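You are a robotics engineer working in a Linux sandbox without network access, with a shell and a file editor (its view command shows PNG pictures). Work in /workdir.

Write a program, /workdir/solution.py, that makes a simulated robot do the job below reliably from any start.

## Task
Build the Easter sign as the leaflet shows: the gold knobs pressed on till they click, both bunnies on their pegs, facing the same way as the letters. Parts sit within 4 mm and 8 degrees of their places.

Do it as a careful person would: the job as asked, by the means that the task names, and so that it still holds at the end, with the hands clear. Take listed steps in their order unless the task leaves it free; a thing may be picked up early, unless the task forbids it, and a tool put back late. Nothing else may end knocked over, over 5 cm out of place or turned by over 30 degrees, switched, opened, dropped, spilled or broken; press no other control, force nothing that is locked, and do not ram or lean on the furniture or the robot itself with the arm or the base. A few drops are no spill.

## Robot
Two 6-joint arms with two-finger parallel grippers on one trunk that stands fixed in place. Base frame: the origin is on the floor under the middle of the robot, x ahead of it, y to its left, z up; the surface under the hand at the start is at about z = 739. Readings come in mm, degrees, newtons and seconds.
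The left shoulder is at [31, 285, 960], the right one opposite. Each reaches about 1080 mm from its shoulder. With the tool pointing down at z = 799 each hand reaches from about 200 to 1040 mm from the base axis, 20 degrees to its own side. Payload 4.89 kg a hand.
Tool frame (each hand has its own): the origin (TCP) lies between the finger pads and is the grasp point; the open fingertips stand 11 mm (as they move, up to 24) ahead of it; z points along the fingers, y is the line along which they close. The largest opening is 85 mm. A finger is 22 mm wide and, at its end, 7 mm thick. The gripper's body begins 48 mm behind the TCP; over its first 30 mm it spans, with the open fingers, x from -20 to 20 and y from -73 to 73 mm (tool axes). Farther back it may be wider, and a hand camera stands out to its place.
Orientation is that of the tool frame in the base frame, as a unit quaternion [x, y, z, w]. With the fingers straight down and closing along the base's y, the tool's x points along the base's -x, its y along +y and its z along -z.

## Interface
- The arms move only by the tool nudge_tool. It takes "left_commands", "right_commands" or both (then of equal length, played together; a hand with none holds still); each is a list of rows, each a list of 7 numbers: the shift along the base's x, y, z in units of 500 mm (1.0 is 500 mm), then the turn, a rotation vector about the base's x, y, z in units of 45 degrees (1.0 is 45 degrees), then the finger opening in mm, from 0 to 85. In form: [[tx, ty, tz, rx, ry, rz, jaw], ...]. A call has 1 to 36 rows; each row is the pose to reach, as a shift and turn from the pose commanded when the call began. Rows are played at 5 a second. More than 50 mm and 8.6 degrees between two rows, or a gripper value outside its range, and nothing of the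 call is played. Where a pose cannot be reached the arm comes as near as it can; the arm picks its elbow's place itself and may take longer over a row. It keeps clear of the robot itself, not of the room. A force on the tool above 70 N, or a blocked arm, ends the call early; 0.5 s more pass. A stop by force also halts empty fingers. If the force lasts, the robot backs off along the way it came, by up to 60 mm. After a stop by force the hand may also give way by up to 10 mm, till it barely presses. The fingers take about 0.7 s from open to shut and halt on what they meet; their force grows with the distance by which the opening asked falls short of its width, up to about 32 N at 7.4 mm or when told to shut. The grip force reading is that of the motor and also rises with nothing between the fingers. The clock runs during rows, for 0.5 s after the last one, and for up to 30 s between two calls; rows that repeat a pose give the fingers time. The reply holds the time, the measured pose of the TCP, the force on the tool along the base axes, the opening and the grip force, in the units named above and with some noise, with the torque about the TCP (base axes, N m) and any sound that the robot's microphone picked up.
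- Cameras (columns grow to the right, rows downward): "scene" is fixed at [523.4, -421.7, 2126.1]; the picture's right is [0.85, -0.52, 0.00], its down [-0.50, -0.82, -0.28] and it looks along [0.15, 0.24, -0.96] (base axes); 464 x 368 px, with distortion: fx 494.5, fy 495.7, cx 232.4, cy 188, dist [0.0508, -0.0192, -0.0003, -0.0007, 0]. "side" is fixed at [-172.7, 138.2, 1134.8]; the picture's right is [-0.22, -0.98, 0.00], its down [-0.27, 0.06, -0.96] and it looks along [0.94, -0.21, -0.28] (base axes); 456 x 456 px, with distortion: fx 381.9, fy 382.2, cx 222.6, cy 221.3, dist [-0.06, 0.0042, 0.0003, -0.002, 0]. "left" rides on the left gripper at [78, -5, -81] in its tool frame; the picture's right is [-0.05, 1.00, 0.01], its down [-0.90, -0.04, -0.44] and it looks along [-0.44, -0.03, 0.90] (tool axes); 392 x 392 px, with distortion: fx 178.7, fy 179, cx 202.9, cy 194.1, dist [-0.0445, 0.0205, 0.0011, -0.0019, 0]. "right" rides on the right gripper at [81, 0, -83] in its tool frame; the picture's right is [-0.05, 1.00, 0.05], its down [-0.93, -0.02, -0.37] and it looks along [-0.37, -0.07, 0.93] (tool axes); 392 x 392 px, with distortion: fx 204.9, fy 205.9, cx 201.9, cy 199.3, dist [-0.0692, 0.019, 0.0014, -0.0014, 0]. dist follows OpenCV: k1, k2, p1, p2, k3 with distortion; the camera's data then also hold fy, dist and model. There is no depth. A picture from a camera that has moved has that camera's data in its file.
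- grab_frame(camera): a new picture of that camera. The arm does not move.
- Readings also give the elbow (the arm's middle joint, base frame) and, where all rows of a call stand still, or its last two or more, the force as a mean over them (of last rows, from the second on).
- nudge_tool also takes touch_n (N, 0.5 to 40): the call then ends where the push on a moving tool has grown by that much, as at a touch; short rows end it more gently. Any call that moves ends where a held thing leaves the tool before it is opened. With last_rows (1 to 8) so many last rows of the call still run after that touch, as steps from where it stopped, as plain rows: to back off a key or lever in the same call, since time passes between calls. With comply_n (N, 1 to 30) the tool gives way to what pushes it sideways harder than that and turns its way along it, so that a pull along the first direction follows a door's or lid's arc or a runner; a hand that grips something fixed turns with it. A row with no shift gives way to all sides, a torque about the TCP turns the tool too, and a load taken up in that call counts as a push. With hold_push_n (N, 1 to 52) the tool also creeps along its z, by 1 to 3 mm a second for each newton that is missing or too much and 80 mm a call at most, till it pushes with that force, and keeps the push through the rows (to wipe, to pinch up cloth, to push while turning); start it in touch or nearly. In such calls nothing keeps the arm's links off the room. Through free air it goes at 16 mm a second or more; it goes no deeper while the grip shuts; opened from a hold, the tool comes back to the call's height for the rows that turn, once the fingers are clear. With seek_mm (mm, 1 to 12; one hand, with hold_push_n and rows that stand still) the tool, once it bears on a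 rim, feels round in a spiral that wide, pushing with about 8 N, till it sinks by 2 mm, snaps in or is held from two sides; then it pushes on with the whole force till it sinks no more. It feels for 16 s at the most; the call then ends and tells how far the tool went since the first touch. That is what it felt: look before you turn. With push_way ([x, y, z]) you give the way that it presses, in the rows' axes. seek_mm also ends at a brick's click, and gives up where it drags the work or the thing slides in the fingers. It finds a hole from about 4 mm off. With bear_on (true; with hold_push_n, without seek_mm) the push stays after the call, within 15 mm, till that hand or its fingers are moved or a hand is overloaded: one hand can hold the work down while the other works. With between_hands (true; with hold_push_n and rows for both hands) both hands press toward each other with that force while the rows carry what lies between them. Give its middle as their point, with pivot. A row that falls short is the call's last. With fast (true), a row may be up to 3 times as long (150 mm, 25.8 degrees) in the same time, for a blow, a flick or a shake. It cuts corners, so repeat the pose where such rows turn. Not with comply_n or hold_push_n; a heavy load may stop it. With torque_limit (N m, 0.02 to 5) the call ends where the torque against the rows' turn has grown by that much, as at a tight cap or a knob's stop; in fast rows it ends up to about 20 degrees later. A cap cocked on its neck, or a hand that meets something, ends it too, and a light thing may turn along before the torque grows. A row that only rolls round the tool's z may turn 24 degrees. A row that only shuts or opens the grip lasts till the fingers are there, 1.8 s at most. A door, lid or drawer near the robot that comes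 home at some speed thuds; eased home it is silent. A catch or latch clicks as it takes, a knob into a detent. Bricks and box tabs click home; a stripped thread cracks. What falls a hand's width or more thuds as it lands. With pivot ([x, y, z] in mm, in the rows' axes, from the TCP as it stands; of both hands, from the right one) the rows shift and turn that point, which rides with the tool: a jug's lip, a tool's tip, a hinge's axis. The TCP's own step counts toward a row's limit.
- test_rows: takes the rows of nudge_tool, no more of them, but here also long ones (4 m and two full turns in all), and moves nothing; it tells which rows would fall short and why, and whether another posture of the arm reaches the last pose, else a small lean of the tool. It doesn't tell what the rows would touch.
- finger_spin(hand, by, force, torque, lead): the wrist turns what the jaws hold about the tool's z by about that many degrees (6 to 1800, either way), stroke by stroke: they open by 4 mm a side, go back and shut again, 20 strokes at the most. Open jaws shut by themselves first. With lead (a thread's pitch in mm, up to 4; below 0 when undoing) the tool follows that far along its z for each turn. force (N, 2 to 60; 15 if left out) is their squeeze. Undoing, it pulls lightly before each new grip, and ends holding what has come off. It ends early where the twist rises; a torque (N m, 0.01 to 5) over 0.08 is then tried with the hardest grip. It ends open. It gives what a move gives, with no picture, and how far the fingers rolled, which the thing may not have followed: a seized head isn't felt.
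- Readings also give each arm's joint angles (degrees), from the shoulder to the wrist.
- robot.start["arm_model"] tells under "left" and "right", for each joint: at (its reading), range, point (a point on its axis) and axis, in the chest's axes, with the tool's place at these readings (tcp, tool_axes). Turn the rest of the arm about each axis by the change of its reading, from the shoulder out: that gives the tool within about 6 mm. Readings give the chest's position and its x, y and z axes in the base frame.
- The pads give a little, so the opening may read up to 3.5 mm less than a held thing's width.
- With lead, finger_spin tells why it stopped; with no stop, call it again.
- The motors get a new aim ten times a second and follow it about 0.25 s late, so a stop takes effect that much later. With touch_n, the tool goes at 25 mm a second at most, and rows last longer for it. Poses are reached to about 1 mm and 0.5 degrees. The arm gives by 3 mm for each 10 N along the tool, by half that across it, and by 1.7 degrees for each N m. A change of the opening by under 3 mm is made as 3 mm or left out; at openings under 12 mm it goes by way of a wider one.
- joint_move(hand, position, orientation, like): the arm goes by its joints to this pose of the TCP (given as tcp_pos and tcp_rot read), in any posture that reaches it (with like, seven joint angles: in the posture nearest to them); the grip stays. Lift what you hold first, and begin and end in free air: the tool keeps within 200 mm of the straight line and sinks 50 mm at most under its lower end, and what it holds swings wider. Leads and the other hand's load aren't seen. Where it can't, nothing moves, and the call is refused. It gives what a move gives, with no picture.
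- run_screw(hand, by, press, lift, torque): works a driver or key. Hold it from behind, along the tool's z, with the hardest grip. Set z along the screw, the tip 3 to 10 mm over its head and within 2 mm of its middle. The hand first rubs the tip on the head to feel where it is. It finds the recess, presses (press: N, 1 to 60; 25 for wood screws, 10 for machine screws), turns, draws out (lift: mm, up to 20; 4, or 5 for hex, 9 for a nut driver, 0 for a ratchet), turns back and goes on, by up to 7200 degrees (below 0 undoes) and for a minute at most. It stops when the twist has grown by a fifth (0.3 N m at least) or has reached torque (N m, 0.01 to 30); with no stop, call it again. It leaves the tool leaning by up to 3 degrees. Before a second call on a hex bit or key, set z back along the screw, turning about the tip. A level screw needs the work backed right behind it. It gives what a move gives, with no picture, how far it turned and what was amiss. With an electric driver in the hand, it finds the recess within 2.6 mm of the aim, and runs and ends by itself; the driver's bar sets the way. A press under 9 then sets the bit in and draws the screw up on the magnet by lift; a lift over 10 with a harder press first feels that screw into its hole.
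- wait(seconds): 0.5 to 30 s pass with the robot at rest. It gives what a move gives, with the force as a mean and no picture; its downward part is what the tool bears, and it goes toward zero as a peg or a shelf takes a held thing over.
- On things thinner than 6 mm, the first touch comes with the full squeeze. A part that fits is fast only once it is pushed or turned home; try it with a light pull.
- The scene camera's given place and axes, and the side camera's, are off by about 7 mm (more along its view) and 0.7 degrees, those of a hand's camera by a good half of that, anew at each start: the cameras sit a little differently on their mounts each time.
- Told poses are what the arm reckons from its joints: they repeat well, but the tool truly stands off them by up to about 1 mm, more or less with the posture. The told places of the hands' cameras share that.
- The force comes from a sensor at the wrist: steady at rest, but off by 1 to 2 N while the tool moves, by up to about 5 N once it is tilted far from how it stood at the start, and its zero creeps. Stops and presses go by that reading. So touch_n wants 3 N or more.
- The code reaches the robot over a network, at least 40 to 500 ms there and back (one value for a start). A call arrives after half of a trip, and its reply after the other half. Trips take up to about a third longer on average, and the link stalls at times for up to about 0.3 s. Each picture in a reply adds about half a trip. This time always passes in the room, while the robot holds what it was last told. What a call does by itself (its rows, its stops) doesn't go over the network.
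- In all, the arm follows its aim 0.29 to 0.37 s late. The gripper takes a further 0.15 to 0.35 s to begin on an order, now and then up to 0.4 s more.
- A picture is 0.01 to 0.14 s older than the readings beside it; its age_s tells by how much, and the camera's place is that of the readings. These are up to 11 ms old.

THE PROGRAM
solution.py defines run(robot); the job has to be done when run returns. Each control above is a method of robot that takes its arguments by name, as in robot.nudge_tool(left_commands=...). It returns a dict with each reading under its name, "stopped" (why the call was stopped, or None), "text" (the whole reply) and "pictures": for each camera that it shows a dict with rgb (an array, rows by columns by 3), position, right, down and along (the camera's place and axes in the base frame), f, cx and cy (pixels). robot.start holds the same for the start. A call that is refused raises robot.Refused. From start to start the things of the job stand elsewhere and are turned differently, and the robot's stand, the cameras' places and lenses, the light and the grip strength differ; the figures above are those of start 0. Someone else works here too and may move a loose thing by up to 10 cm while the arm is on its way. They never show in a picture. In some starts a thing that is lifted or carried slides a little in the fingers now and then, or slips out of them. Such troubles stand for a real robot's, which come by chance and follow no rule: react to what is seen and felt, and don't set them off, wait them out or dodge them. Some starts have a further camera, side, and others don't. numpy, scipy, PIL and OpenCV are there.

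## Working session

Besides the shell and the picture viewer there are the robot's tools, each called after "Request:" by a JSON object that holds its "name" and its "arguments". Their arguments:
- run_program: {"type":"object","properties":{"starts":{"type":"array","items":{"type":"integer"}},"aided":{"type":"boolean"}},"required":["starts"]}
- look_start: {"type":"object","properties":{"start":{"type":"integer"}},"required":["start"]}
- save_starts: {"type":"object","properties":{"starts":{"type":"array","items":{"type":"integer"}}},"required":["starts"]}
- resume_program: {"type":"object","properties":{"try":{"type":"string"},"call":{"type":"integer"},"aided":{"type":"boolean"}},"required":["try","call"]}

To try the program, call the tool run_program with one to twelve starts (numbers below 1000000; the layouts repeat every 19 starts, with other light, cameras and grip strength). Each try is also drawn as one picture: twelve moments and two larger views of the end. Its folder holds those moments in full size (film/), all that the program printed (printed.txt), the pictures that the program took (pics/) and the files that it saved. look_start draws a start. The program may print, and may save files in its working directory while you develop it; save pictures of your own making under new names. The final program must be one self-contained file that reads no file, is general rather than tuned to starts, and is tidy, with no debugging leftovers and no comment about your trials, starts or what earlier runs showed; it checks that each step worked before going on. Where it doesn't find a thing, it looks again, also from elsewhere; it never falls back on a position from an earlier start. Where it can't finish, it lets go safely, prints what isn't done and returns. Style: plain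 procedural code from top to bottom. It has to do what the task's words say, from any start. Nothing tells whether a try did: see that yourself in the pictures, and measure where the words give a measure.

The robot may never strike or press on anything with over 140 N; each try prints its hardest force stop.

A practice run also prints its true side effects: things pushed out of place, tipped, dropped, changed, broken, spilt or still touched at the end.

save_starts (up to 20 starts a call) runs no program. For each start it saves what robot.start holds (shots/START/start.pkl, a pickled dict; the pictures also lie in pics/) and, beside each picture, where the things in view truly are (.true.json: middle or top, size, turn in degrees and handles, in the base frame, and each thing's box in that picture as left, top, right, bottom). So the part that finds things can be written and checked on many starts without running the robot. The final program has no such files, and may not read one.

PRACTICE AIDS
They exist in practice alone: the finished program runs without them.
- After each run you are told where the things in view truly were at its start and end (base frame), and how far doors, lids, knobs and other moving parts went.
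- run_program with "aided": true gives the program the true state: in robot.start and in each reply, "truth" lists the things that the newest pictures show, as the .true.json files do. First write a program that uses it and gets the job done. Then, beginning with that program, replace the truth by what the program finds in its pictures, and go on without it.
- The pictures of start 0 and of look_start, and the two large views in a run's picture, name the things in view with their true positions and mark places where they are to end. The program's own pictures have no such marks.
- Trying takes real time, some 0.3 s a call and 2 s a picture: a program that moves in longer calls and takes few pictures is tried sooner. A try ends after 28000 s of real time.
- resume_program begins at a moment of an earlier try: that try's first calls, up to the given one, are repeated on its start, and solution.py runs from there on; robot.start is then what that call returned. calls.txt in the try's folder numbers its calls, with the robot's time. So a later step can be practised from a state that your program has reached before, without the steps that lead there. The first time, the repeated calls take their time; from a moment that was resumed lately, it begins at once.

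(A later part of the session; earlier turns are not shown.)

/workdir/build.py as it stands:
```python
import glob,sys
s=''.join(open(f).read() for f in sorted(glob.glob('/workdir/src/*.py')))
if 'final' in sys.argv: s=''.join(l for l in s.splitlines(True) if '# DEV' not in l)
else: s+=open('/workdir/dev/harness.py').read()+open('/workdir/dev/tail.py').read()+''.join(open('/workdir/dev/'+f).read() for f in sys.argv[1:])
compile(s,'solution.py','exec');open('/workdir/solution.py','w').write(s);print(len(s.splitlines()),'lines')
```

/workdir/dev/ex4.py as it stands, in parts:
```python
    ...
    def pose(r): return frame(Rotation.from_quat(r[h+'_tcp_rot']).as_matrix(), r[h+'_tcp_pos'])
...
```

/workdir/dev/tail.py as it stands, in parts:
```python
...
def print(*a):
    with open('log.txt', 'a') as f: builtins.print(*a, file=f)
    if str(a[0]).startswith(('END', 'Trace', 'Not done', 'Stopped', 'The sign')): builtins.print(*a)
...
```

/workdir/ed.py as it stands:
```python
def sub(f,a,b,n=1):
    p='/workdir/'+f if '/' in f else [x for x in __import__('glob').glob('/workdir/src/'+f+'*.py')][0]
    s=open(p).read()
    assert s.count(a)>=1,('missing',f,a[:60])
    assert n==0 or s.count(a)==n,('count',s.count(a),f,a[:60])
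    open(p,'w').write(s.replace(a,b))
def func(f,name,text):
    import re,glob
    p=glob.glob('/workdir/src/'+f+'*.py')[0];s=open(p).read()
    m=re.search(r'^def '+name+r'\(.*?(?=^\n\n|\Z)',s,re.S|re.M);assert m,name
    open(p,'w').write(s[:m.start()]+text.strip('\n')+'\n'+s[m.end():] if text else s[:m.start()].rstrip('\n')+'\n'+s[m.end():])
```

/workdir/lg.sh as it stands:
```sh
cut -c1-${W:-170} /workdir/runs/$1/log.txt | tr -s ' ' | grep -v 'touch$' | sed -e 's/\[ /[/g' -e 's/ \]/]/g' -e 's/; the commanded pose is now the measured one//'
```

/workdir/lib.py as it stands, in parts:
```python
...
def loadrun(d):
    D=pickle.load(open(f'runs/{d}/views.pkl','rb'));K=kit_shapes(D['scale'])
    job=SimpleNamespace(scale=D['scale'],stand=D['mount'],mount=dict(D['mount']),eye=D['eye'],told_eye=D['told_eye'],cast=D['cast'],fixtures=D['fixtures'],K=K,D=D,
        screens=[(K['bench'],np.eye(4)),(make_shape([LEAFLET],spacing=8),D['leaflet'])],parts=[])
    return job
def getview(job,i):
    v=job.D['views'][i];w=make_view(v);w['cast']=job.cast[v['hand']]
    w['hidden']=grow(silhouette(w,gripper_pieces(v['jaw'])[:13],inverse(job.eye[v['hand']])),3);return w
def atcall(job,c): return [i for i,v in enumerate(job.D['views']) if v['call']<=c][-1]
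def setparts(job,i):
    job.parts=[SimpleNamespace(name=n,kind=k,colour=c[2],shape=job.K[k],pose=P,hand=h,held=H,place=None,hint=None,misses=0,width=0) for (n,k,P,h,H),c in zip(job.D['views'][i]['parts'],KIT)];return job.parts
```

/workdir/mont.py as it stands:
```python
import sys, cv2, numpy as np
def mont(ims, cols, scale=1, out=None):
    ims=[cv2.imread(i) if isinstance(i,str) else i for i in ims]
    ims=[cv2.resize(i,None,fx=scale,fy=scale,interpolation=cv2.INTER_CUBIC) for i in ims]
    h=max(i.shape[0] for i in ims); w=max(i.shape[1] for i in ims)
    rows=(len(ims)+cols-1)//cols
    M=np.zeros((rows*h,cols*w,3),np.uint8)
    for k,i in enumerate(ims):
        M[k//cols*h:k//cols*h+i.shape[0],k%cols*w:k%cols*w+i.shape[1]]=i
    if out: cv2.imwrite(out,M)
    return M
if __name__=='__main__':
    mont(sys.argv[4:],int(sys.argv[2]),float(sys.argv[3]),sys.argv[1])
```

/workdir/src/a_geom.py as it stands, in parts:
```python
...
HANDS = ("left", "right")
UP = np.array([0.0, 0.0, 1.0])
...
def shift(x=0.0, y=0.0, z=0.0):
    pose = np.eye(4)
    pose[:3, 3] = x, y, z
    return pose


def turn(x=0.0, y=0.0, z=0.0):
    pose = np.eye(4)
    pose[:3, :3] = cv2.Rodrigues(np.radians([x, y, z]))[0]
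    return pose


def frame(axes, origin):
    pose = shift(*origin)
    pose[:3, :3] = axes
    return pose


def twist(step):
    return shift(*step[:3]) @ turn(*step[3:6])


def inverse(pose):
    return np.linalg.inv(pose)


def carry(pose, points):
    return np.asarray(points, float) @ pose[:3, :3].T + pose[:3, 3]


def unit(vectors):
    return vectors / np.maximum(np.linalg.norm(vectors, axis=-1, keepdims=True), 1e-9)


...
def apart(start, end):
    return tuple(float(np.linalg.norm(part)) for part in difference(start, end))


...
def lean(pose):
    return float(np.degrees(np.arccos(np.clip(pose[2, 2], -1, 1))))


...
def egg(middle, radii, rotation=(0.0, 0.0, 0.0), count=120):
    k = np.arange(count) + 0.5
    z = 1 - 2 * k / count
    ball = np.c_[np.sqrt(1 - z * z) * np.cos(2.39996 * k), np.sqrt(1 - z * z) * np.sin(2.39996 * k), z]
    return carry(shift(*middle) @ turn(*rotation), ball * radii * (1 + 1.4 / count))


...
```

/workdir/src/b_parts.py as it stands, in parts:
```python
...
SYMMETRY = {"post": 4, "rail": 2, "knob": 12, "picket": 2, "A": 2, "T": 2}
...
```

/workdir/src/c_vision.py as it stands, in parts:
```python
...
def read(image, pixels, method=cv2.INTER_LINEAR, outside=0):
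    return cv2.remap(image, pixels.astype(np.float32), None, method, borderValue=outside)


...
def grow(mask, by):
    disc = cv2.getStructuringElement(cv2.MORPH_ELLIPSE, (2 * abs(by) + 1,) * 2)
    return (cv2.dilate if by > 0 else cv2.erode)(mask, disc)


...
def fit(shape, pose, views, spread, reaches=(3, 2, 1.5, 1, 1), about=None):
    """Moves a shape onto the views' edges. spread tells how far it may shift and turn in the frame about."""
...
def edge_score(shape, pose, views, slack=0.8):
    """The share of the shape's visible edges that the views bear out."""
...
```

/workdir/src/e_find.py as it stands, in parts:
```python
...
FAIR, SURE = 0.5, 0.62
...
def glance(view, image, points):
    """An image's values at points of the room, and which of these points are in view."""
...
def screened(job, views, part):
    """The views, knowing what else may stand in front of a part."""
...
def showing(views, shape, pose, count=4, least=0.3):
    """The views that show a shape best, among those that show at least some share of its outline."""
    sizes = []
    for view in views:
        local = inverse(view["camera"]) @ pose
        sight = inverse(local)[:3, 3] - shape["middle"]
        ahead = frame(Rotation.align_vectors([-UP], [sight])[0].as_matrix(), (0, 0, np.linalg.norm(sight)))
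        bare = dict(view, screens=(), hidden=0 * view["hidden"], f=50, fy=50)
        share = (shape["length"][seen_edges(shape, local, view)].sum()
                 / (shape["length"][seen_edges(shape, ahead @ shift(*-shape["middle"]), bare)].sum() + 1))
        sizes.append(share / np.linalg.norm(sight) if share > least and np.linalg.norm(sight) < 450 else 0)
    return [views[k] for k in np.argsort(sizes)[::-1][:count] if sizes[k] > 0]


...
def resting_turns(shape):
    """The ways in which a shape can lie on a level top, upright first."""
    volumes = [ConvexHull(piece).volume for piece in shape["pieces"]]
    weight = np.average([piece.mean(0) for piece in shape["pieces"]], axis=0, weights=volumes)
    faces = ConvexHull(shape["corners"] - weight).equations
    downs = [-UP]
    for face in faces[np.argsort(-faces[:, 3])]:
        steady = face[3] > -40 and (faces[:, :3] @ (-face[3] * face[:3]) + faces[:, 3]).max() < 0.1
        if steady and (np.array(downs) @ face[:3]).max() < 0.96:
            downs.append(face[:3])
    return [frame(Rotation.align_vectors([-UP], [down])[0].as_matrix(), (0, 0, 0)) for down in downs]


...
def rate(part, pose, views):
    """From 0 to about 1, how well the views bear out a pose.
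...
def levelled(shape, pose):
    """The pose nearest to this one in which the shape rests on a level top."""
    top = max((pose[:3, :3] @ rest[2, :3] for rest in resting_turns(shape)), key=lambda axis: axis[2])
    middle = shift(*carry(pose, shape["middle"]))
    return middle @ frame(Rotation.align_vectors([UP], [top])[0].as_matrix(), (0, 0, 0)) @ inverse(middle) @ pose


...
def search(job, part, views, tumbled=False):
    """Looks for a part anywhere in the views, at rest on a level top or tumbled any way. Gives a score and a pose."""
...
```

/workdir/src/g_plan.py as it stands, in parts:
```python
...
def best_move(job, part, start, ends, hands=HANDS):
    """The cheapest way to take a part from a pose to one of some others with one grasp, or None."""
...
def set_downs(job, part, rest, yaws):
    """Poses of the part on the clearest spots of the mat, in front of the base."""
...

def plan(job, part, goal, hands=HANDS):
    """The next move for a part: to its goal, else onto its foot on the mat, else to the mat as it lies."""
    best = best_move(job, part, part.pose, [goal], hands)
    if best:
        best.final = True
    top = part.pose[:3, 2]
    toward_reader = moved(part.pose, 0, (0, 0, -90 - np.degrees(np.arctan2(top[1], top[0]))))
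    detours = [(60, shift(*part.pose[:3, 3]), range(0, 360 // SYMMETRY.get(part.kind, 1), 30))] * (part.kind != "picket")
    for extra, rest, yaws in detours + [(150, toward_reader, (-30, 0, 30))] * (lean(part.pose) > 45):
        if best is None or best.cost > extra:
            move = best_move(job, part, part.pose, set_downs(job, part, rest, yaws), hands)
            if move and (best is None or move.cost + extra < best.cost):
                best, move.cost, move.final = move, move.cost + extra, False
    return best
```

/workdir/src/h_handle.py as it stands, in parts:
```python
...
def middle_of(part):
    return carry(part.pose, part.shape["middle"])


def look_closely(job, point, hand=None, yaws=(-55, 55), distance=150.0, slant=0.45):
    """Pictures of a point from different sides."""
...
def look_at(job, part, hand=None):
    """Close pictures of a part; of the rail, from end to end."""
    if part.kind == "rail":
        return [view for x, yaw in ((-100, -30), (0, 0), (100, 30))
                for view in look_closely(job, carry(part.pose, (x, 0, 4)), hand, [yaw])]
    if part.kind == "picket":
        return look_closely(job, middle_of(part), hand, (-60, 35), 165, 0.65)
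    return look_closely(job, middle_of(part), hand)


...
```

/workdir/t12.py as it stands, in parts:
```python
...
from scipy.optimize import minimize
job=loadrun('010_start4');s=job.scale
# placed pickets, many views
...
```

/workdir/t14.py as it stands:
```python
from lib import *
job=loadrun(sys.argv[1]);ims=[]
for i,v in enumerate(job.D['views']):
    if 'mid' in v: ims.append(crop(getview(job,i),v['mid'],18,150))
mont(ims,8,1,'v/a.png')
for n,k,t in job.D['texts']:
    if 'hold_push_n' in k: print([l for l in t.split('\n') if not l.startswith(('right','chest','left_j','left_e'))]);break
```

Request:
{"name": "resume_program", "arguments": {"try": "011_start6", "call": 145, "aided": true}}

```text
start 6: the program ran to its end; ended at 469 s after 59 calls; force stops 0; side effects: none; picture: runs/013_start6/film.png
truly, at the start (base frame, mm): fence post middle [796.0, 424.0, 798.0], turned 98.0 degrees; fence post middle [732.0, 415.0, 798.0], turned 103.0 degrees; fence rail middle [664.0, 58.0, 771.0], turned 109.0 degrees; fence picket middle [815.0, 341.0, 813.0], turned -82.0 degrees; fence picket middle [773.0, 335.0, 813.0], turned -81.0 degrees; fence picket middle [726.0, 329.0, 813.0], turned -82.0 degrees; fence picket middle [682.0, 323.0, 813.0], turned -82.0 degrees; fence picket middle [638.0, 317.0, 813.0], turned -82.0 degrees; pink letter middle [924.0, -238.0, 785.0], turned -50.0 degrees; yellow letter middle [705.0, -216.0, 785.0], turned -72.0 degrees; green letter middle [961.0, -195.0, 777.0], turned -86.0 degrees; blue letter middle [823.0, -275.0, 785.0], turned 98.0 degrees; purple letter middle [812.0, -196.0, 785.0], turned -82.0 degrees; orange letter middle [698.0, -272.0, 785.0], turned -10.0 degrees; black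 bunny middle [636.0, -178.0, 784.0], turned -51.0 degrees; beige bunny middle [630.0, 382.0, 784.0], turned -169.0 degrees
truly, at the end (base frame, mm): fence post middle [813.0, 202.0, 810.0], turned 98.0 degrees; fence post middle [849.0, -57.0, 810.0], turned 98.0 degrees; fence rail middle [831.0, 72.0, 839.0], turned 98.0 degrees; fence picket middle [815.0, 341.0, 813.0], turned -82.0 degrees; fence picket middle [773.0, 335.0, 813.0], turned -81.0 degrees; fence picket middle [726.0, 329.0, 813.0], turned -82.0 degrees; fence picket middle [682.0, 323.0, 813.0], turned -82.0 degrees; fence picket middle [638.0, 317.0, 813.0], turned -82.0 degrees; pink letter middle [924.0, -238.0, 785.0], turned -50.0 degrees; yellow letter middle [705.0, -216.0, 785.0], turned -72.0 degrees; green letter middle [961.0, -195.0, 777.0], turned -86.0 degrees; blue letter middle [823.0, -275.0, 785.0], turned 98.0 degrees; purple letter middle [812.0, -196.0, 785.0], turned -82.0 degrees; orange letter middle [698.0, -272.0, 785.0], turned -10.0 degrees; black bunny middle [636.0, -178.0, 784.0], turned -51.0 degrees; beige bunny middle [630.0, 382.0, 784.0], turned -169.0 degrees
END calls 60 pics 15 robot time 468.7 real 104
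```

```bash
cd /workdir; export OMP_NUM_THREADS=1 OPENBLAS_NUM_THREADS=1; sh lg.sh 013_start6 | grep -v still; rm -f v/a.png; python3 t14.py 013_start6
```

```text
55.95922638435192 135.00000000000003 165.00000000000003
 gap -0.0 [0.26 0.51 0.36] [-0.48 -0.05 0.14 -0.09 0.12 -0.1]
 hold 7 [(0.76, [0.1, 0.1, 0.1, 0.0]), (0.76, [0.3, 0.1, -0.2, 0.0])] False
 refit knob True 0.06 [6.8 0.]
60 [-116.38 -179.63 -13.47] 20
23.61178572131803 180.0 180.0
 gap -0.0 [-0.56 -0.55 1.05] [-0.04 -0.12 0.25 -0.02 0.22 0.08]
 hold 27 [(0.62, [-0.6, 0.1, -0.6, 0.0]), (0.72, [1.0, 0.1, -2.2, -0.0])] False
 refit knob True 0.64 [4.1 0.]
0 [38.54 -182.13 -15.67] 40
88.17745497379352 105.00000000000001 165.00000000000003
 gap 0.8 [-0.02 3.42 -1.36] [0.13 0.47 0.1 -0.17 0.12 -0.19]
 hold 46 [(0.67, [0.0, 0.0, 0.0, 0.0]), (0.7, [1.1, 0.0, -1.2, 0.0])] False
 refit knob True 0.59 [2.5 0.]
90 [41.51 -184.21 -12.97] 60
END calls 60 pics 15 robot time 468.7 real 104
```

View /workdir/v/a.png

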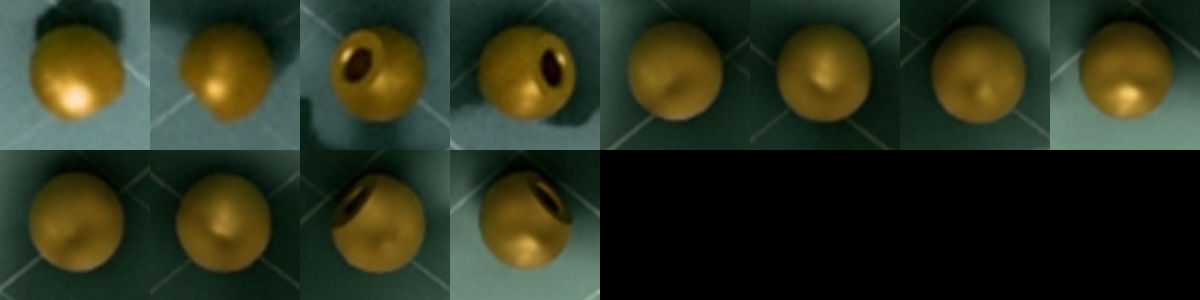

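```bash
cd /workdir; export OMP_NUM_THREADS=1 OPENBLAS_NUM_THREADS=1; cat > t15.py <<'E'
from lib import *
def hole_contrast(shape,pose,views):
    rim=shape['corners'][shape['corners'][:,2]<0.1];tot=0
    for v in views:
        facing=-pose[:3,2]@unit(v['camera'][:3,3]-pose[:3,3])
        rgb,shown=glance(v,v['smooth'],carry(pose,np.array([rim*.3,rim*.95])))
        if facing>.15 and shown.all():
            i,o=rgb[0,:,0].mean(),np.quantile(rgb[1,:,0],.25);tot+=(o-i)/(o+20)
    return tot
def test(job,V,c,tag):
    sh=job.K['knob'];z=8.6*job.scale
    P=fit(sh,shift(*c)@shift(z=-z),V,[3,3,3,0,0,0]);c=carry(P,(0,0,z))
    Q=[shift(*c)@frame(Rotation.align_vectors([n],[UP])[0].as_matrix(),(0,0,0))@shift(z=-z) for n in egg((0,0,0),1,count=300)]
    H=[hole_contrast(sh,q,V) for q in Q];k=np.argmax(H)
    F=[fit(sh,q,V,[1,1,1,0,0,0],(1,)) for q in Q[5:150:3]];E=[edge_score(sh,q,V) for q in F];j=np.argmax(E)
    print(tag,'hole %.2f lean %.0f | edge %.2f best %.2f lean %.0f'%(H[k],lean(Q[k]),edge_score(sh,P,V),E[j],lean(F[j])),F[j][:3,2])
for d in ('012_start6','013_start6'):
    job=loadrun(d);I=[i for i,v in enumerate(job.D['views']) if 'mid' in v]
    for a in range(0,len(I),4):
        V=[getview(job,i) for i in I[a:a+4]]
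        for v in V: v['screens']=job.screens
        test(job,V,V[0]['mid'],V[0]['tag'])
for d,cs in (('010_start4',(159,186)),('011_start9',(184,202,227)),('011_start6',(146,171))):
    job=loadrun(d)
    for c in cs:
        i=atcall(job,c-1);V=[getview(job,k) for k in (i-1,i)];p=min([p for p in setparts(job,i+1) if p.kind=='knob'],key=lambda p:apart(p.pose,V[0]['tool'])[0]);test(job,screened(job,V,p),middle_of(p),d)
E
python3 t15.py
```

```text
edge hole 0.04 lean 68 | edge 0.72 best 0.74 lean 19 [0.01 0.33 0.94]
moved hole 0.00 lean 5 | edge 0.72 best 0.72 lean 16 [0.22 0.16 0.96]
t30 hole 0.00 lean 5 | edge 0.72 best 0.72 lean 16 [0.22 0.16 0.96]
60 hole 1.04 lean 133 | edge 0.73 best 0.74 lean 38 [-0.53  0.32  0.78]
0 hole 0.00 lean 5 | edge 0.64 best 0.64 lean 85 [-0.99 -0.13  0.08]
90 hole 0.00 lean 5 | edge 0.59 best 0.63 lean 77 [-0.97  0.01  0.22]
010_start4 hole 0.00 lean 5 | edge 0.87 best 0.87 lean 16 [0.22 0.16 0.96]
010_start4 hole 0.00 lean 5 | edge 0.89 best 0.90 lean 23 [-0.3   0.24  0.92]
011_start9 hole 0.00 lean 5 | edge 0.86 best 0.87 lean 28 [-0.19 -0.43  0.88]
011_start9 hole 0.00 lean 5 | edge 0.88 best 0.90 lean 54 [ 0.57 -0.58  0.58]
011_start9 hole 0.00 lean 5 | edge 0.88 best 0.88 lean 51 [-0.68 -0.38  0.62]
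011_start6 hole 0.00 lean 5 | edge 0.74 best 0.76 lean 50 [-0.7   0.3   0.64]
011_start6 hole 0.00 lean 5 | edge 0.78 best 0.81 lean 71 [ 0.12 -0.94  0.32]
```

```bash
cd /workdir; export OMP_NUM_THREADS=1 OPENBLAS_NUM_THREADS=1; python3 - <<'E'
s=open('t15.py').read()
a=s.index('def hole_c');b=s.index('def test')
s=s[:a]+'''def hole_contrast(shape,pose,views):
    rim=shape['corners'][shape['corners'][:,2]<0.1];D=[]
    for v in views:
        facing=-pose[:3,2]@unit(v['camera'][:3,3]-pose[:3,3])
        rgb,shown=glance(v,v['smooth'],carry(pose,np.array([rim*.2,rim*.5])))
        if facing>.15 and shown.all():
            ball=np.median(glance(v,v['smooth'],carry(pose,shape['corners']*.8+shape['middle']*.2))[0][...,0])
            D.append(1-rgb[...,0].mean()/ball)
    return sum(D)/(len(D)+.2)
'''+s[b:]
open('t15.py','w').write(s)
E
python3 t15.py | cut -d'|' -f1
```

```text
edge hole 0.50 lean 71 
moved hole 0.49 lean 61 
t30 hole 0.50 lean 61 
60 hole 0.47 lean 64 
0 hole 0.50 lean 65 
90 hole 0.64 lean 85 
010_start4 hole 0.21 lean 84 
010_start4 hole 0.26 lean 82 
011_start9 hole 0.20 lean 88 
011_start9 hole 0.24 lean 102 
011_start9 hole 0.26 lean 86 
011_start6 hole 0.46 lean 63 
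011_start6 hole 0.19 lean 96 
```

```bash
cd /workdir; export OMP_NUM_THREADS=1 OPENBLAS_NUM_THREADS=1; python3 - <<'E'
s=open('t15.py').read()
a=s.index('def hole_c');b=s.index("for d in (")
s=s[:a]+'''def test(job,V,c,tag):
    sh=job.K['knob'];z=8.6*job.scale
    P=fit(sh,shift(*c)@shift(z=-z),V,[3,3,3,0,0,0]);c=carry(P,(0,0,z));N=unit(egg((0,0,0),1,count=1500));tot=0;cnt=.2
    for v in V:
        sight=v['camera'][:3,3]-c;g=v['smooth'][...,:2].sum(2)+10;r=int(6*v['f']/np.linalg.norm(sight))
        dark,shown=glance(v,cv2.GaussianBlur(1-g/grow(grow(g,r),-r),(0,0),1),c+z*N)
        w=shown[0]*np.clip((N@unit(sight)-.1)*5,0,1);tot=tot+w*dark[0];cnt=cnt+w
    H=tot/cnt;k=H.argmax();print(tag,H[k].round(2),np.degrees(np.arccos(-N[k,2])).round(),N[k].round(2))
'''+s[b:]
open('t15.py','w').write(s)
E
python3 t15.py
```

```text
edge 0.36 67.0 [ 0.29  0.87 -0.39]
moved 0.09 174.0 [-0.02 -0.11  0.99]
t30 0.08 59.0 [ 0.3   0.81 -0.51]
60 0.67 135.0 [ 0.71 -0.06  0.7 ]
0 0.1 171.0 [0.   0.15 0.99]
90 0.55 97.0 [ 0.99 -0.02  0.13]
010_start4 0.09 89.0 [-0.18 -0.98 -0.01]
010_start4 0.09 85.0 [-0.86 -0.5  -0.08]
011_start9 0.2 86.0 [ 1.   -0.   -0.06]
011_start9 0.1 93.0 [0.83 0.56 0.06]
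011_start9 0.09 81.0 [-0.83 -0.54 -0.15]
011_start6 0.14 85.0 [ 0.7  -0.71 -0.09]
011_start6 0.24 89.0 [-0.18 -0.98 -0.01]
```

```bash
cd /workdir; export OMP_NUM_THREADS=1 OPENBLAS_NUM_THREADS=1; python3 - <<'E'
from ed import *
func('e_','refit','''
def face_hole(shape, pose, views):
    """A knob's pose, turned so that its hole lies at the dark spot on it. With no such spot the hole faces down."""
    radius = shape["middle"][2] * 0.87
    centre, directions = carry(pose, radius * UP), unit(egg((0, 0, 0), 1, count=1500))
    darkness, weight = np.zeros(len(directions)), 0.2
    for view in views:
        sight, grey = view["camera"][:3, 3] - centre, view["smooth"][..., :2].sum(2) + 10
        size = int(6 * view["f"] / np.linalg.norm(sight))
        hollow = cv2.GaussianBlur(1 - grey / grow(grow(grey, size), -size), (0, 0), 1)
        values, shown = glance(view, hollow, centre + radius * directions)
        facing = shown[0] * np.clip(5 * directions @ unit(sight) - 0.5, 0, 1)
        darkness, weight = darkness + facing * values[0], weight + facing
    hole = directions[(darkness / weight).argmax()] if (darkness / weight).max() > 0.45 else -UP
    return shift(*centre) @ aligning(-UP, hole) @ shift(z=-radius)


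def refit(part, pose, views):
    """Fits a part near a pose, also from poses that look much the same. Gives a score and the pose."""
    def fitted(guess, tilt=2):
        spread = [3, 3, 3] + ([0, 0, 0] if part.kind == "knob" else [tilt, tilt, 4])
        guess = fit(part.shape, guess, views, spread, (4, 3, 2, 1.5, 1, 1))
        return rate(part, guess, views), guess

    best = fitted(pose)
    if part.kind == "knob":
        return fitted(face_hole(part.shape, best[1], views))
    changes = [turn(z=180)] if part.kind in ("E", "S", "R") else []
    if part.kind == "rail":
        changes = [shift(x=side * part.shape["rims"][3][:, 0].mean()) for side in (-1, -1, 1, 1)]
    if part.kind == "bunny" or best[0] < SURE:
        changes += [turn(*axis * angle) for axis in np.eye(3) for angle in (-15, 15)]
    middle = shift(*part.shape["middle"])
    for change in changes:
        other = fitted(best[1] @ middle @ change @ inverse(middle))
        if other[0] > best[0] + 0.02:
            best = other
    level = fitted(levelled(part.shape, best[1]), 0)
    return level if level[0] > best[0] - 0.025 else best
''')
sub('a_','''def twist(step):''','''def aligning(start, end):
    """The shortest turn that takes one direction to another."""
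    return frame(Rotation.align_vectors([end], [start])[0].as_matrix(), (0, 0, 0))


def twist(step):''')
sub('e_','frame(Rotation.align_vectors([-UP], [sight])[0].as_matrix(), (0, 0, np.linalg.norm(sight)))','shift(z=np.linalg.norm(sight)) @ aligning(sight, -UP)')
sub('e_','frame(Rotation.align_vectors([-UP], [down])[0].as_matrix(), (0, 0, 0))','aligning(down, -UP)')
sub('e_','frame(Rotation.align_vectors([UP], [top])[0].as_matrix(), (0, 0, 0))','aligning(top, UP)')
sub('h_','''    if part.kind == "picket":
''','''    if part.kind == "knob" and part.pose[2, 3] < 40:
        return look_closely(job, middle_of(part), hand, (-135, -45, 45, 135), 115, 0.8)
    if part.kind == "picket":
''')
sub('h_','of the rail, from end to end.','of the rail from end to end, of a loose knob from all round.')
func('g_','plan','''
def plan(job, part, goal, hands=HANDS):
    """The next move for a part: to its goal, else onto its foot on the mat, else to lie handily there."""
    here, tipped = shift(*part.pose[:3, 3]), lean(part.pose)
    choices = [] if part.kind == "knob" and tipped > 10 else [(0, [goal])]
    if part.kind != "picket":
        choices.append((60, set_downs(job, part, here, range(0, 360 // SYMMETRY.get(part.kind, 1), 30))))
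    if tipped > 45:
        rest = here @ turn(x=90) if part.kind == "knob" else levelled(part.shape, part.pose)
        toward_reader = -90 - np.degrees(np.arctan2(rest[1, 2], rest[0, 2]))
        choices.append((150, set_downs(job, part, rest, toward_reader + np.array([-30, 0, 30]))))
    best = None
    for detour, ends in choices:
        if best is None or best.cost > detour:
            move = best_move(job, part, part.pose, ends, hands)
            if move and (best is None or move.cost + detour < best.cost):
                best, move.cost, move.final = move, move.cost + detour, detour == 0
    return best
''')
E
cat > sm.py <<'E'
# compact summary of run logs
import sys,re,glob
for d in sorted(sum([glob.glob('/workdir/runs/'+a+'*') for a in sys.argv[1:]],[])):
    print('==',d.split('/')[-1]);cur=''
    for l in open(d+'/log.txt'):
        l=re.sub(r'\s+',' ',l).strip().replace('[ ','[').replace(' ]',']');w=l.split()
        show=False
        if re.search(r'(left|right) \d+ (True|False) \[',l): cur=w[0]+'#'+w[-1];continue
        if w[0]=='still': show=float(re.search(r' \d (\S+) \[',l)[1])<(.33 if 'bunny' in l else .5) and ' 0 0.0 ' not in l
        elif w[0]=='refit': show=float(re.search(r'(True|False) (\S+)',l)[2])<(.53 if 'True' in l else .36)
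        elif w[0]=='gap': show=abs(float(w[1]))>1.2
        elif w[0]=='hold':
            r=eval(l[l.index('['):l.rindex(']')+1]);show=w[-1]=='True' or abs(r[0][1][0])>1.5 or r[0][0]<.3
        elif w[0]=='short': show=w[1]!='0' or float(w[4])>4 or float(w[4])<-2.5
        elif w[0]=='=>': show=w[-1]!='True'
        elif w[0]=='push': show=w[1]=='52'
        elif w[0]=='search': show=float(re.search(r' (0\.\d+) ',l)[1])<.55 or int(w[-1])>90
        elif w[0][0]=='#': show=not(l.endswith('touch') and 'heard' not in l or l.endswith('heard: snap'))
        else: show=True
        if show: print(' ',cur,l[:130].replace('; the commanded pose is now the measured one',''))
E
python3 build.py
```

```text
1653 lines
```

Request:
{"name": "run_program", "arguments": {"starts": [0,2,3,5,6,8,11,15], "aided": true}}

```text
start 0: the program ran to its end; ended at 1394 s after 581 calls; force stops 0; side effects: none; picture: runs/014_start0/film.png
truly, at the start (base frame, mm): fence post middle [626.0, 306.0, 787.0], turned -61.0 degrees; fence post middle [576.0, 272.0, 787.0], turned 124.0 degrees; fence rail middle [682.0, -74.0, 761.0], turned 128.0 degrees; fence picket middle [676.0, 244.0, 801.0], turned -56.0 degrees; fence picket middle [641.0, 220.0, 801.0], turned -56.0 degrees; fence picket middle [607.0, 197.0, 801.0], turned -56.0 degrees; fence picket middle [572.0, 173.0, 801.0], turned -56.0 degrees; fence picket middle [537.0, 150.0, 801.0], turned -56.0 degrees; pink letter middle [1066.0, -254.0, 767.0], turned -64.0 degrees; yellow letter middle [800.0, -268.0, 775.0], turned 131.0 degrees; green letter middle [1037.0, -156.0, 767.0], turned -36.0 degrees; blue letter middle [1061.0, -200.0, 767.0], turned 117.0 degrees; purple letter middle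 [872.0, -356.0, 775.0], turned 66.0 degrees; orange letter middle [839.0, -250.0, 775.0], turned 125.0 degrees; black bunny middle [484.0, 219.0, 774.0], turned 147.0 degrees; beige bunny middle [695.0, -222.0, 774.0], turned 163.0 degrees
truly, at the end (base frame, mm): fence post middle [732.0, 126.0, 798.0], turned -146.0 degrees; fence post middle [871.0, -78.0, 798.0], turned 34.0 degrees; fence rail middle [801.0, 24.0, 825.0], turned 124.0 degrees; fence picket middle [777.0, 59.0, 812.0], turned -56.0 degrees; fence picket middle [753.0, 95.0, 812.0], turned -56.0 degrees; fence picket middle [801.0, 24.0, 812.0], turned -56.0 degrees; fence picket middle [825.0, -12.0, 812.0], turned -56.0 degrees; fence picket middle [849.0, -47.0, 812.0], turned -56.0 degrees; pink letter middle [699.0, 73.0, 786.0], turned -56.0 degrees; yellow letter middle [720.0, 40.0, 786.0], turned -56.0 degrees; green letter middle [743.0, 8.0, 786.0], turned -56.0 degrees; blue letter middle [764.0, -25.0, 786.0], turned 124.0 degrees; purple letter middle [786.0, -57.0, 786.0], turned -56.0 degrees; orange letter middle [808.0, -90.0, 786.0], turned -56.0 degrees; black bunny middle [671.0, 127.0, 798.0], turned 35.0 degrees; beige bunny middle [850.0, -136.0, 798.0], turned 35.0 degrees
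The sign is built.
END calls 582 pics 179 robot time 1394.0 real 1124

start 2: the program ran to its end; ended at 315 s after 160 calls; force stops 0; side effects: none; picture: runs/014_start2/film.png
truly, at the start (base frame, mm): fence post middle [800.0, 460.0, 794.0], turned 91.0 degrees; fence post middle [739.0, 455.0, 794.0], turned 96.0 degrees; fence rail middle [668.0, 126.0, 768.0], turned 102.0 degrees; fence picket middle [815.0, 381.0, 809.0], turned -84.0 degrees; fence picket middle [772.0, 377.0, 809.0], turned -84.0 degrees; fence picket middle [730.0, 373.0, 809.0], turned -84.0 degrees; fence picket middle [688.0, 369.0, 809.0], turned -84.0 degrees; fence picket middle [645.0, 365.0, 809.0], turned -84.0 degrees; pink letter middle [939.0, -204.0, 775.0], turned 134.0 degrees; yellow letter middle [692.0, -173.0, 782.0], turned 139.0 degrees; green letter middle [931.0, -153.0, 775.0], turned -58.0 degrees; blue letter middle [676.0, -235.0, 782.0], turned 98.0 degrees; purple letter middle [861.0, -124.0, 782.0], turned -84.0 degrees; orange letter middle [776.0, -247.0, 782.0], turned -8.0 degrees; black bunny middle [569.0, 380.0, 781.0], turned -47.0 degrees; beige bunny middle [697.0, -298.0, 776.0], turned 4.0 degrees
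truly, at the end (base frame, mm): fence post middle [808.0, 249.0, 806.0], turned 96.0 degrees; fence post middle [832.0, 0.0, 806.0], turned 96.0 degrees; fence rail middle [819.0, 125.0, 834.0], turned 96.0 degrees; fence picket middle [815.0, 381.0, 809.0], turned -84.0 degrees; fence picket middle [772.0, 377.0, 809.0], turned -84.0 degrees; fence picket middle [730.0, 373.0, 809.0], turned -84.0 degrees; fence picket middle [688.0, 369.0, 809.0], turned -84.0 degrees; fence picket middle [645.0, 365.0, 809.0], turned -84.0 degrees; pink letter middle [939.0, -204.0, 775.0], turned 134.0 degrees; yellow letter middle [692.0, -173.0, 782.0], turned 139.0 degrees; green letter middle [931.0, -153.0, 775.0], turned -58.0 degrees; blue letter middle [676.0, -235.0, 782.0], turned 98.0 degrees; purple letter middle [861.0, -124.0, 782.0], turned -84.0 degrees; orange letter middle [776.0, -247.0, 782.0], turned -8.0 degrees; black bunny middle [569.0, 380.0, 781.0], turned -47.0 degrees; beige bunny middle [697.0, -298.0, 776.0], turned 4.0 degrees
Stopped: no free way for the left hand
Not done: knob, knob, picket, picket, picket, picket, picket, pink E, yellow A, green S, blue T, purple E, orange R, black bunny, beige bunny
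END calls 161 pics 53 robot time 315.0 real 359

start 3: the program ran to its end; ended at 1356 s after 649 calls; force stops 0; side effects: none; picture: runs/014_start3/film.png
truly, at the start (base frame, mm): fence post middle [754.0, 333.0, 786.0], turned 8.0 degrees; fence post middle [694.0, 331.0, 786.0], turned -178.0 degrees; fence rail middle [620.0, -23.0, 760.0], turned 101.0 degrees; fence picket middle [765.0, 254.0, 800.0], turned -88.0 degrees; fence picket middle [723.0, 253.0, 800.0], turned -88.0 degrees; fence picket middle [681.0, 251.0, 800.0], turned -88.0 degrees; fence picket middle [639.0, 249.0, 800.0], turned -88.0 degrees; fence picket middle [597.0, 247.0, 800.0], turned -88.0 degrees; pink letter middle [609.0, -328.0, 774.0], turned 154.0 degrees; yellow letter middle [831.0, -297.0, 766.0], turned -85.0 degrees; green letter middle [865.0, -344.0, 766.0], turned -17.0 degrees; blue letter middle [783.0, -244.0, 774.0], turned 92.0 degrees; purple letter middle [647.0, -325.0, 774.0], turned 92.0 degrees; orange letter middle [713.0, -247.0, 774.0], turned 92.0 degrees; black bunny middle [520.0, 148.0, 772.0], turned 124.0 degrees; beige bunny middle [516.0, -176.0, 772.0], turned 167.0 degrees
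truly, at the end (base frame, mm): fence post middle [754.0, 127.0, 797.0], turned 3.0 degrees; fence post middle [767.0, -119.0, 797.0], turned -177.0 degrees; fence rail middle [760.0, 4.0, 824.0], turned 93.0 degrees; fence picket middle [756.0, 90.0, 811.0], turned -86.0 degrees; fence picket middle [758.0, 47.0, 811.0], turned -87.0 degrees; fence picket middle [760.0, 4.0, 811.0], turned -87.0 degrees; fence picket middle [763.0, -39.0, 811.0], turned -87.0 degrees; fence picket middle [765.0, -82.0, 811.0], turned -87.0 degrees; pink letter middle [698.0, 98.0, 785.0], turned -87.0 degrees; yellow letter middle [699.0, 59.0, 785.0], turned 93.0 degrees; green letter middle [702.0, 21.0, 785.0], turned -87.0 degrees; blue letter middle [536.0, -7.0, 774.0], turned 33.0 degrees; purple letter middle [706.0, -59.0, 785.0], turned -87.0 degrees; orange letter middle [708.0, -98.0, 785.0], turned -87.0 degrees; black bunny middle [524.0, 147.0, 772.0], turned 125.0 degrees; beige bunny middle [524.0, -178.0, 772.0], turned 168.0 degrees
Not done: blue T, black bunny, beige bunny
END calls 650 pics 203 robot time 1355.9 real 1053

start 5: the program ran to its end; ended at 1307 s after 554 calls; force stops 0; side effects: none; picture: runs/014_start5/film.png
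truly, at the start (base frame, mm): fence post middle [748.0, 214.0, 785.0], turned 92.0 degrees; fence post middle [683.0, 218.0, 785.0], turned -99.0 degrees; fence rail middle [533.0, -117.0, 754.0], turned 80.0 degrees; fence picket middle [750.0, 129.0, 800.0], turned -94.0 degrees; fence picket middle [705.0, 132.0, 800.0], turned -94.0 degrees; fence picket middle [660.0, 134.0, 800.0], turned -94.0 degrees; fence picket middle [616.0, 137.0, 800.0], turned -94.0 degrees; fence picket middle [557.0, 131.0, 800.0], turned -105.0 degrees; pink letter middle [640.0, -399.0, 772.0], turned -95.0 degrees; yellow letter middle [810.0, -435.0, 740.0], turned 110.0 degrees; green letter middle [787.0, -406.0, 750.0], turned 170.0 degrees; blue letter middle [778.0, -501.0, 764.0], turned 106.0 degrees; purple letter middle [483.0, -497.0, 772.0], turned 48.0 degrees; orange letter middle [502.0, -441.0, 772.0], turned 131.0 degrees; black bunny middle [438.0, -424.0, 771.0], turned 101.0 degrees; beige bunny middle [474.0, 119.0, 771.0], turned 35.0 degrees
truly, at the end (base frame, mm): fence post middle [721.0, -7.0, 797.0], turned 86.0 degrees; fence post middle [704.0, -270.0, 797.0], turned -93.0 degrees; fence rail middle [712.0, -139.0, 826.0], turned 87.0 degrees; fence picket middle [714.0, -93.0, 812.0], turned -94.0 degrees; fence picket middle [718.0, -47.0, 812.0], turned -94.0 degrees; fence picket middle [711.0, -138.0, 812.0], turned -94.0 degrees; fence picket middle [710.0, -184.0, 812.0], turned -93.0 degrees; fence picket middle [706.0, -230.0, 812.0], turned -94.0 degrees; pink letter middle [656.0, -31.0, 784.0], turned -94.0 degrees; yellow letter middle [654.0, -72.0, 784.0], turned -94.0 degrees; green letter middle [787.0, -406.0, 750.0],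 turned 170.0 degrees; blue letter middle [649.0, -156.0, 784.0], turned -93.0 degrees; purple letter middle [646.0, -197.0, 784.0], turned -94.0 degrees; orange letter middle [644.0, -239.0, 784.0], turned -94.0 degrees; black bunny middle [438.0, -424.0, 771.0], turned 101.0 degrees; beige bunny middle [474.0, 119.0, 771.0], turned 35.0 degrees
Not done: green S, black bunny, beige bunny
END calls 555 pics 176 robot time 1307.2 real 1072

start 6: the program ran to its end; ended at 1540 s after 670 calls; force stops 0; side effects: none; picture: runs/014_start6/film.png
truly, at the start (base frame, mm): fence post middle [796.0, 424.0, 798.0], turned 98.0 degrees; fence post middle [732.0, 415.0, 798.0], turned 103.0 degrees; fence rail middle [664.0, 58.0, 771.0], turned 109.0 degrees; fence picket middle [815.0, 341.0, 813.0], turned -82.0 degrees; fence picket middle [773.0, 335.0, 813.0], turned -81.0 degrees; fence picket middle [726.0, 329.0, 813.0], turned -82.0 degrees; fence picket middle [682.0, 323.0, 813.0], turned -82.0 degrees; fence picket middle [638.0, 317.0, 813.0], turned -82.0 degrees; pink letter middle [924.0, -238.0, 785.0], turned -50.0 degrees; yellow letter middle [705.0, -216.0, 785.0], turned -72.0 degrees; green letter middle [961.0, -195.0, 777.0], turned -86.0 degrees; blue letter middle [823.0, -275.0, 785.0], turned 98.0 degrees; purple letter middle [812.0, -196.0, 785.0], turned -82.0 degrees; orange letter middle [698.0, -272.0, 785.0], turned -10.0 degrees; black bunny middle [636.0, -178.0, 784.0], turned -51.0 degrees; beige bunny middle [630.0, 382.0, 784.0], turned -169.0 degrees
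truly, at the end (base frame, mm): fence post middle [813.0, 203.0, 810.0], turned 98.0 degrees; fence post middle [849.0, -58.0, 810.0], turned 98.0 degrees; fence rail middle [831.0, 72.0, 839.0], turned 98.0 degrees; fence picket middle [818.0, 163.0, 825.0], turned -82.0 degrees; fence picket middle [824.0, 117.0, 825.0], turned -82.0 degrees; fence picket middle [831.0, 73.0, 825.0], turned -82.0 degrees; fence picket middle [837.0, 27.0, 825.0], turned -82.0 degrees; fence picket middle [843.0, -19.0, 825.0], turned -82.0 degrees; pink letter middle [755.0, 167.0, 797.0], turned -82.0 degrees; yellow letter middle [761.0, 126.0, 797.0], turned 98.0 degrees; green letter middle [767.0, 85.0, 797.0], turned -82.0 degrees; blue letter middle [773.0, 43.0, 797.0], turned -82.0 degrees; purple letter middle [778.0, 1.0, 797.0], turned -82.0 degrees; orange letter middle [784.0, -39.0, 797.0], turned -82.0 degrees; black bunny middle [755.0, 232.0, 810.0], turned 9.0 degrees; beige bunny middle [802.0, -103.0, 810.0], turned 8.0 degrees
The sign is built.
END calls 671 pics 206 robot time 1539.6 real 1227

start 8: the program ran to its end; ended at 1204 s after 553 calls; force stops 0; side effects: none; picture: runs/014_start8/film.png
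truly, at the start (base frame, mm): fence post middle [732.0, 153.0, 786.0], turned 82.0 degrees; fence post middle [670.0, 161.0, 786.0], turned -103.0 degrees; fence rail middle [527.0, -181.0, 760.0], turned 84.0 degrees; fence picket middle [728.0, 72.0, 801.0], turned -98.0 degrees; fence picket middle [685.0, 78.0, 801.0], turned -98.0 degrees; fence picket middle [643.0, 84.0, 801.0], turned -98.0 degrees; fence picket middle [600.0, 89.0, 801.0], turned -98.0 degrees; fence picket middle [558.0, 95.0, 801.0], turned -98.0 degrees; pink letter middle [732.0, -493.0, 743.0], turned -71.0 degrees; yellow letter middle [463.0, -423.0, 774.0], turned 86.0 degrees; green letter middle [646.0, -508.0, 774.0], turned -100.0 degrees; blue letter middle [701.0, -565.0, 767.0], turned 122.0 degrees; purple letter middle [713.0, -459.0, 767.0], turned 102.0 degrees; orange letter middle [459.0, -480.0, 774.0], turned 83.0 degrees; black bunny middle [717.0, 236.0, 766.0], turned 131.0 degrees; beige bunny middle [471.0, -91.0, 773.0], turned -8.0 degrees
truly, at the end (base frame, mm): fence post middle [689.0, -55.0, 798.0], turned 82.0 degrees; fence post middle [656.0, -305.0, 798.0], turned -98.0 degrees; fence rail middle [672.0, -180.0, 826.0], turned 82.0 degrees; fence picket middle [684.0, -94.0, 813.0], turned -98.0 degrees; fence picket middle [678.0, -137.0, 813.0], turned -98.0 degrees; fence picket middle [672.0, -181.0, 813.0], turned -98.0 degrees; fence picket middle [666.0, -224.0, 813.0], turned -98.0 degrees; fence picket middle [660.0, -266.0, 813.0], turned -98.0 degrees; pink letter middle [627.0, -73.0, 786.0], turned -98.0 degrees; yellow letter middle [622.0, -112.0, 786.0], turned -98.0 degrees; green letter middle [616.0, -152.0, 786.0], turned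 -98.0 degrees; blue letter middle [611.0, -191.0, 786.0], turned -98.0 degrees; purple letter middle [605.0, -232.0, 786.0], turned -98.0 degrees; orange letter middle [600.0, -271.0, 786.0], turned -98.0 degrees; black bunny middle [644.0, -13.0, 798.0], turned -7.0 degrees; beige bunny middle [600.0, -334.0, 798.0], turned -7.0 degrees
The sign is built.
END calls 554 pics 175 robot time 1203.5 real 994

start 11: the program ran to its end; ended at 363 s after 180 calls; force stops 0; side effects: none; picture: runs/014_start11/film.png
truly, at the start (base frame, mm): fence post middle [813.0, 324.0, 791.0], turned 96.0 degrees; fence post middle [751.0, 317.0, 791.0], turned 92.0 degrees; fence rail middle [671.0, -20.0, 761.0], turned -103.0 degrees; fence picket middle [831.0, 243.0, 806.0], turned -85.0 degrees; fence picket middle [786.0, 238.0, 806.0], turned -84.0 degrees; fence picket middle [742.0, 234.0, 806.0], turned -84.0 degrees; fence picket middle [699.0, 229.0, 806.0], turned -84.0 degrees; fence picket middle [656.0, 225.0, 806.0], turned -84.0 degrees; pink letter middle [955.0, -326.0, 771.0], turned 179.0 degrees; yellow letter middle [743.0, -365.0, 779.0], turned -83.0 degrees; green letter middle [704.0, -347.0, 779.0], turned 92.0 degrees; blue letter middle [913.0, -391.0, 779.0], turned -137.0 degrees; purple letter middle [686.0, -404.0, 779.0], turned -61.0 degrees; orange letter middle [695.0, -271.0, 779.0], turned -99.0 degrees; black bunny middle [553.0, 206.0, 777.0], turned 154.0 degrees; beige bunny middle [632.0, -283.0, 777.0], turned 2.0 degrees
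truly, at the end (base frame, mm): fence post middle [822.0, 108.0, 803.0], turned 96.0 degrees; fence post middle [848.0, -146.0, 803.0], turned 6.0 degrees; fence rail middle [835.0, -19.0, 831.0], turned -84.0 degrees; fence picket middle [831.0, 243.0, 806.0], turned -85.0 degrees; fence picket middle [786.0, 238.0, 806.0], turned -84.0 degrees; fence picket middle [742.0, 234.0, 806.0], turned -84.0 degrees; fence picket middle [699.0, 229.0, 806.0], turned -84.0 degrees; fence picket middle [656.0, 225.0, 806.0], turned -84.0 degrees; pink letter middle [955.0, -326.0, 771.0], turned 179.0 degrees; yellow letter middle [743.0, -365.0, 779.0], turned -83.0 degrees; green letter middle [704.0, -347.0, 779.0], turned 92.0 degrees; blue letter middle [913.0, -391.0, 779.0], turned -137.0 degrees; purple letter middle [686.0, -404.0, 779.0], turned -61.0 degrees; orange letter middle [695.0, -271.0, 779.0], turned -99.0 degrees; black bunny middle [553.0, 206.0, 777.0], turned 154.0 degrees; beige bunny middle [632.0, -283.0, 777.0], turned 2.0 degrees
Stopped: no free way for the left hand
Not done: knob, knob, picket, picket, picket, picket, picket, pink E, yellow A, green S, blue T, purple E, orange R, black bunny, beige bunny
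END calls 181 pics 58 robot time 363.1 real 349

start 15: the program ran to its end; ended at 1268 s after 615 calls; force stops 0; side effects: none; picture: runs/014_start15/film.png
truly, at the start (base frame, mm): fence post middle [825.0, 311.0, 794.0], turned 100.0 degrees; fence post middle [765.0, 305.0, 794.0], turned 1.0 degrees; fence rail middle [711.0, -60.0, 768.0], turned 97.0 degrees; fence picket middle [840.0, 233.0, 808.0], turned -84.0 degrees; fence picket middle [799.0, 229.0, 808.0], turned -84.0 degrees; fence picket middle [757.0, 224.0, 808.0], turned -84.0 degrees; fence picket middle [715.0, 220.0, 808.0], turned -84.0 degrees; fence picket middle [673.0, 215.0, 808.0], turned -84.0 degrees; pink letter middle [1007.0, -265.0, 751.0], turned -92.0 degrees; yellow letter middle [981.0, -361.0, 774.0], turned 166.0 degrees; green letter middle [891.0, -263.0, 782.0], turned 96.0 degrees; blue letter middle [856.0, -396.0, 782.0], turned 16.0 degrees; purple letter middle [969.0, -293.0, 751.0], turned -104.0 degrees; orange letter middle [713.0, -388.0, 782.0], turned 47.0 degrees; black bunny middle [626.0, 81.0, 780.0], turned 34.0 degrees; beige bunny middle [621.0, -89.0, 780.0], turned 93.0 degrees
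truly, at the end (base frame, mm): fence post middle [834.0, 104.0, 805.0], turned 96.0 degrees; fence post middle [861.0, -141.0, 805.0], turned -84.0 degrees; fence rail middle [847.0, -19.0, 832.0], turned 96.0 degrees; fence picket middle [843.0, 24.0, 819.0], turned -84.0 degrees; fence picket middle [838.0, 66.0, 819.0], turned -84.0 degrees; fence picket middle [847.0, -20.0, 819.0], turned -84.0 degrees; fence picket middle [851.0, -62.0, 819.0], turned -84.0 degrees; fence picket middle [857.0, -105.0, 819.0], turned -84.0 degrees; pink letter middle [779.0, 73.0, 793.0], turned -84.0 degrees; yellow letter middle [783.0, 33.0, 793.0], turned -84.0 degrees; green letter middle [788.0, -6.0, 793.0], turned -84.0 degrees; blue letter middle [792.0, -45.0, 793.0], turned 96.0 degrees; purple letter middle [796.0, -84.0, 793.0], turned -84.0 degrees; orange letter middle [801.0, -122.0, 793.0], turned -84.0 degrees; black bunny middle [781.0, 132.0, 805.0], turned 6.0 degrees; beige bunny middle [815.0, -183.0, 805.0], turned 5.0 degrees
The sign is built.
END calls 616 pics 189 robot time 1268.4 real 1039
```

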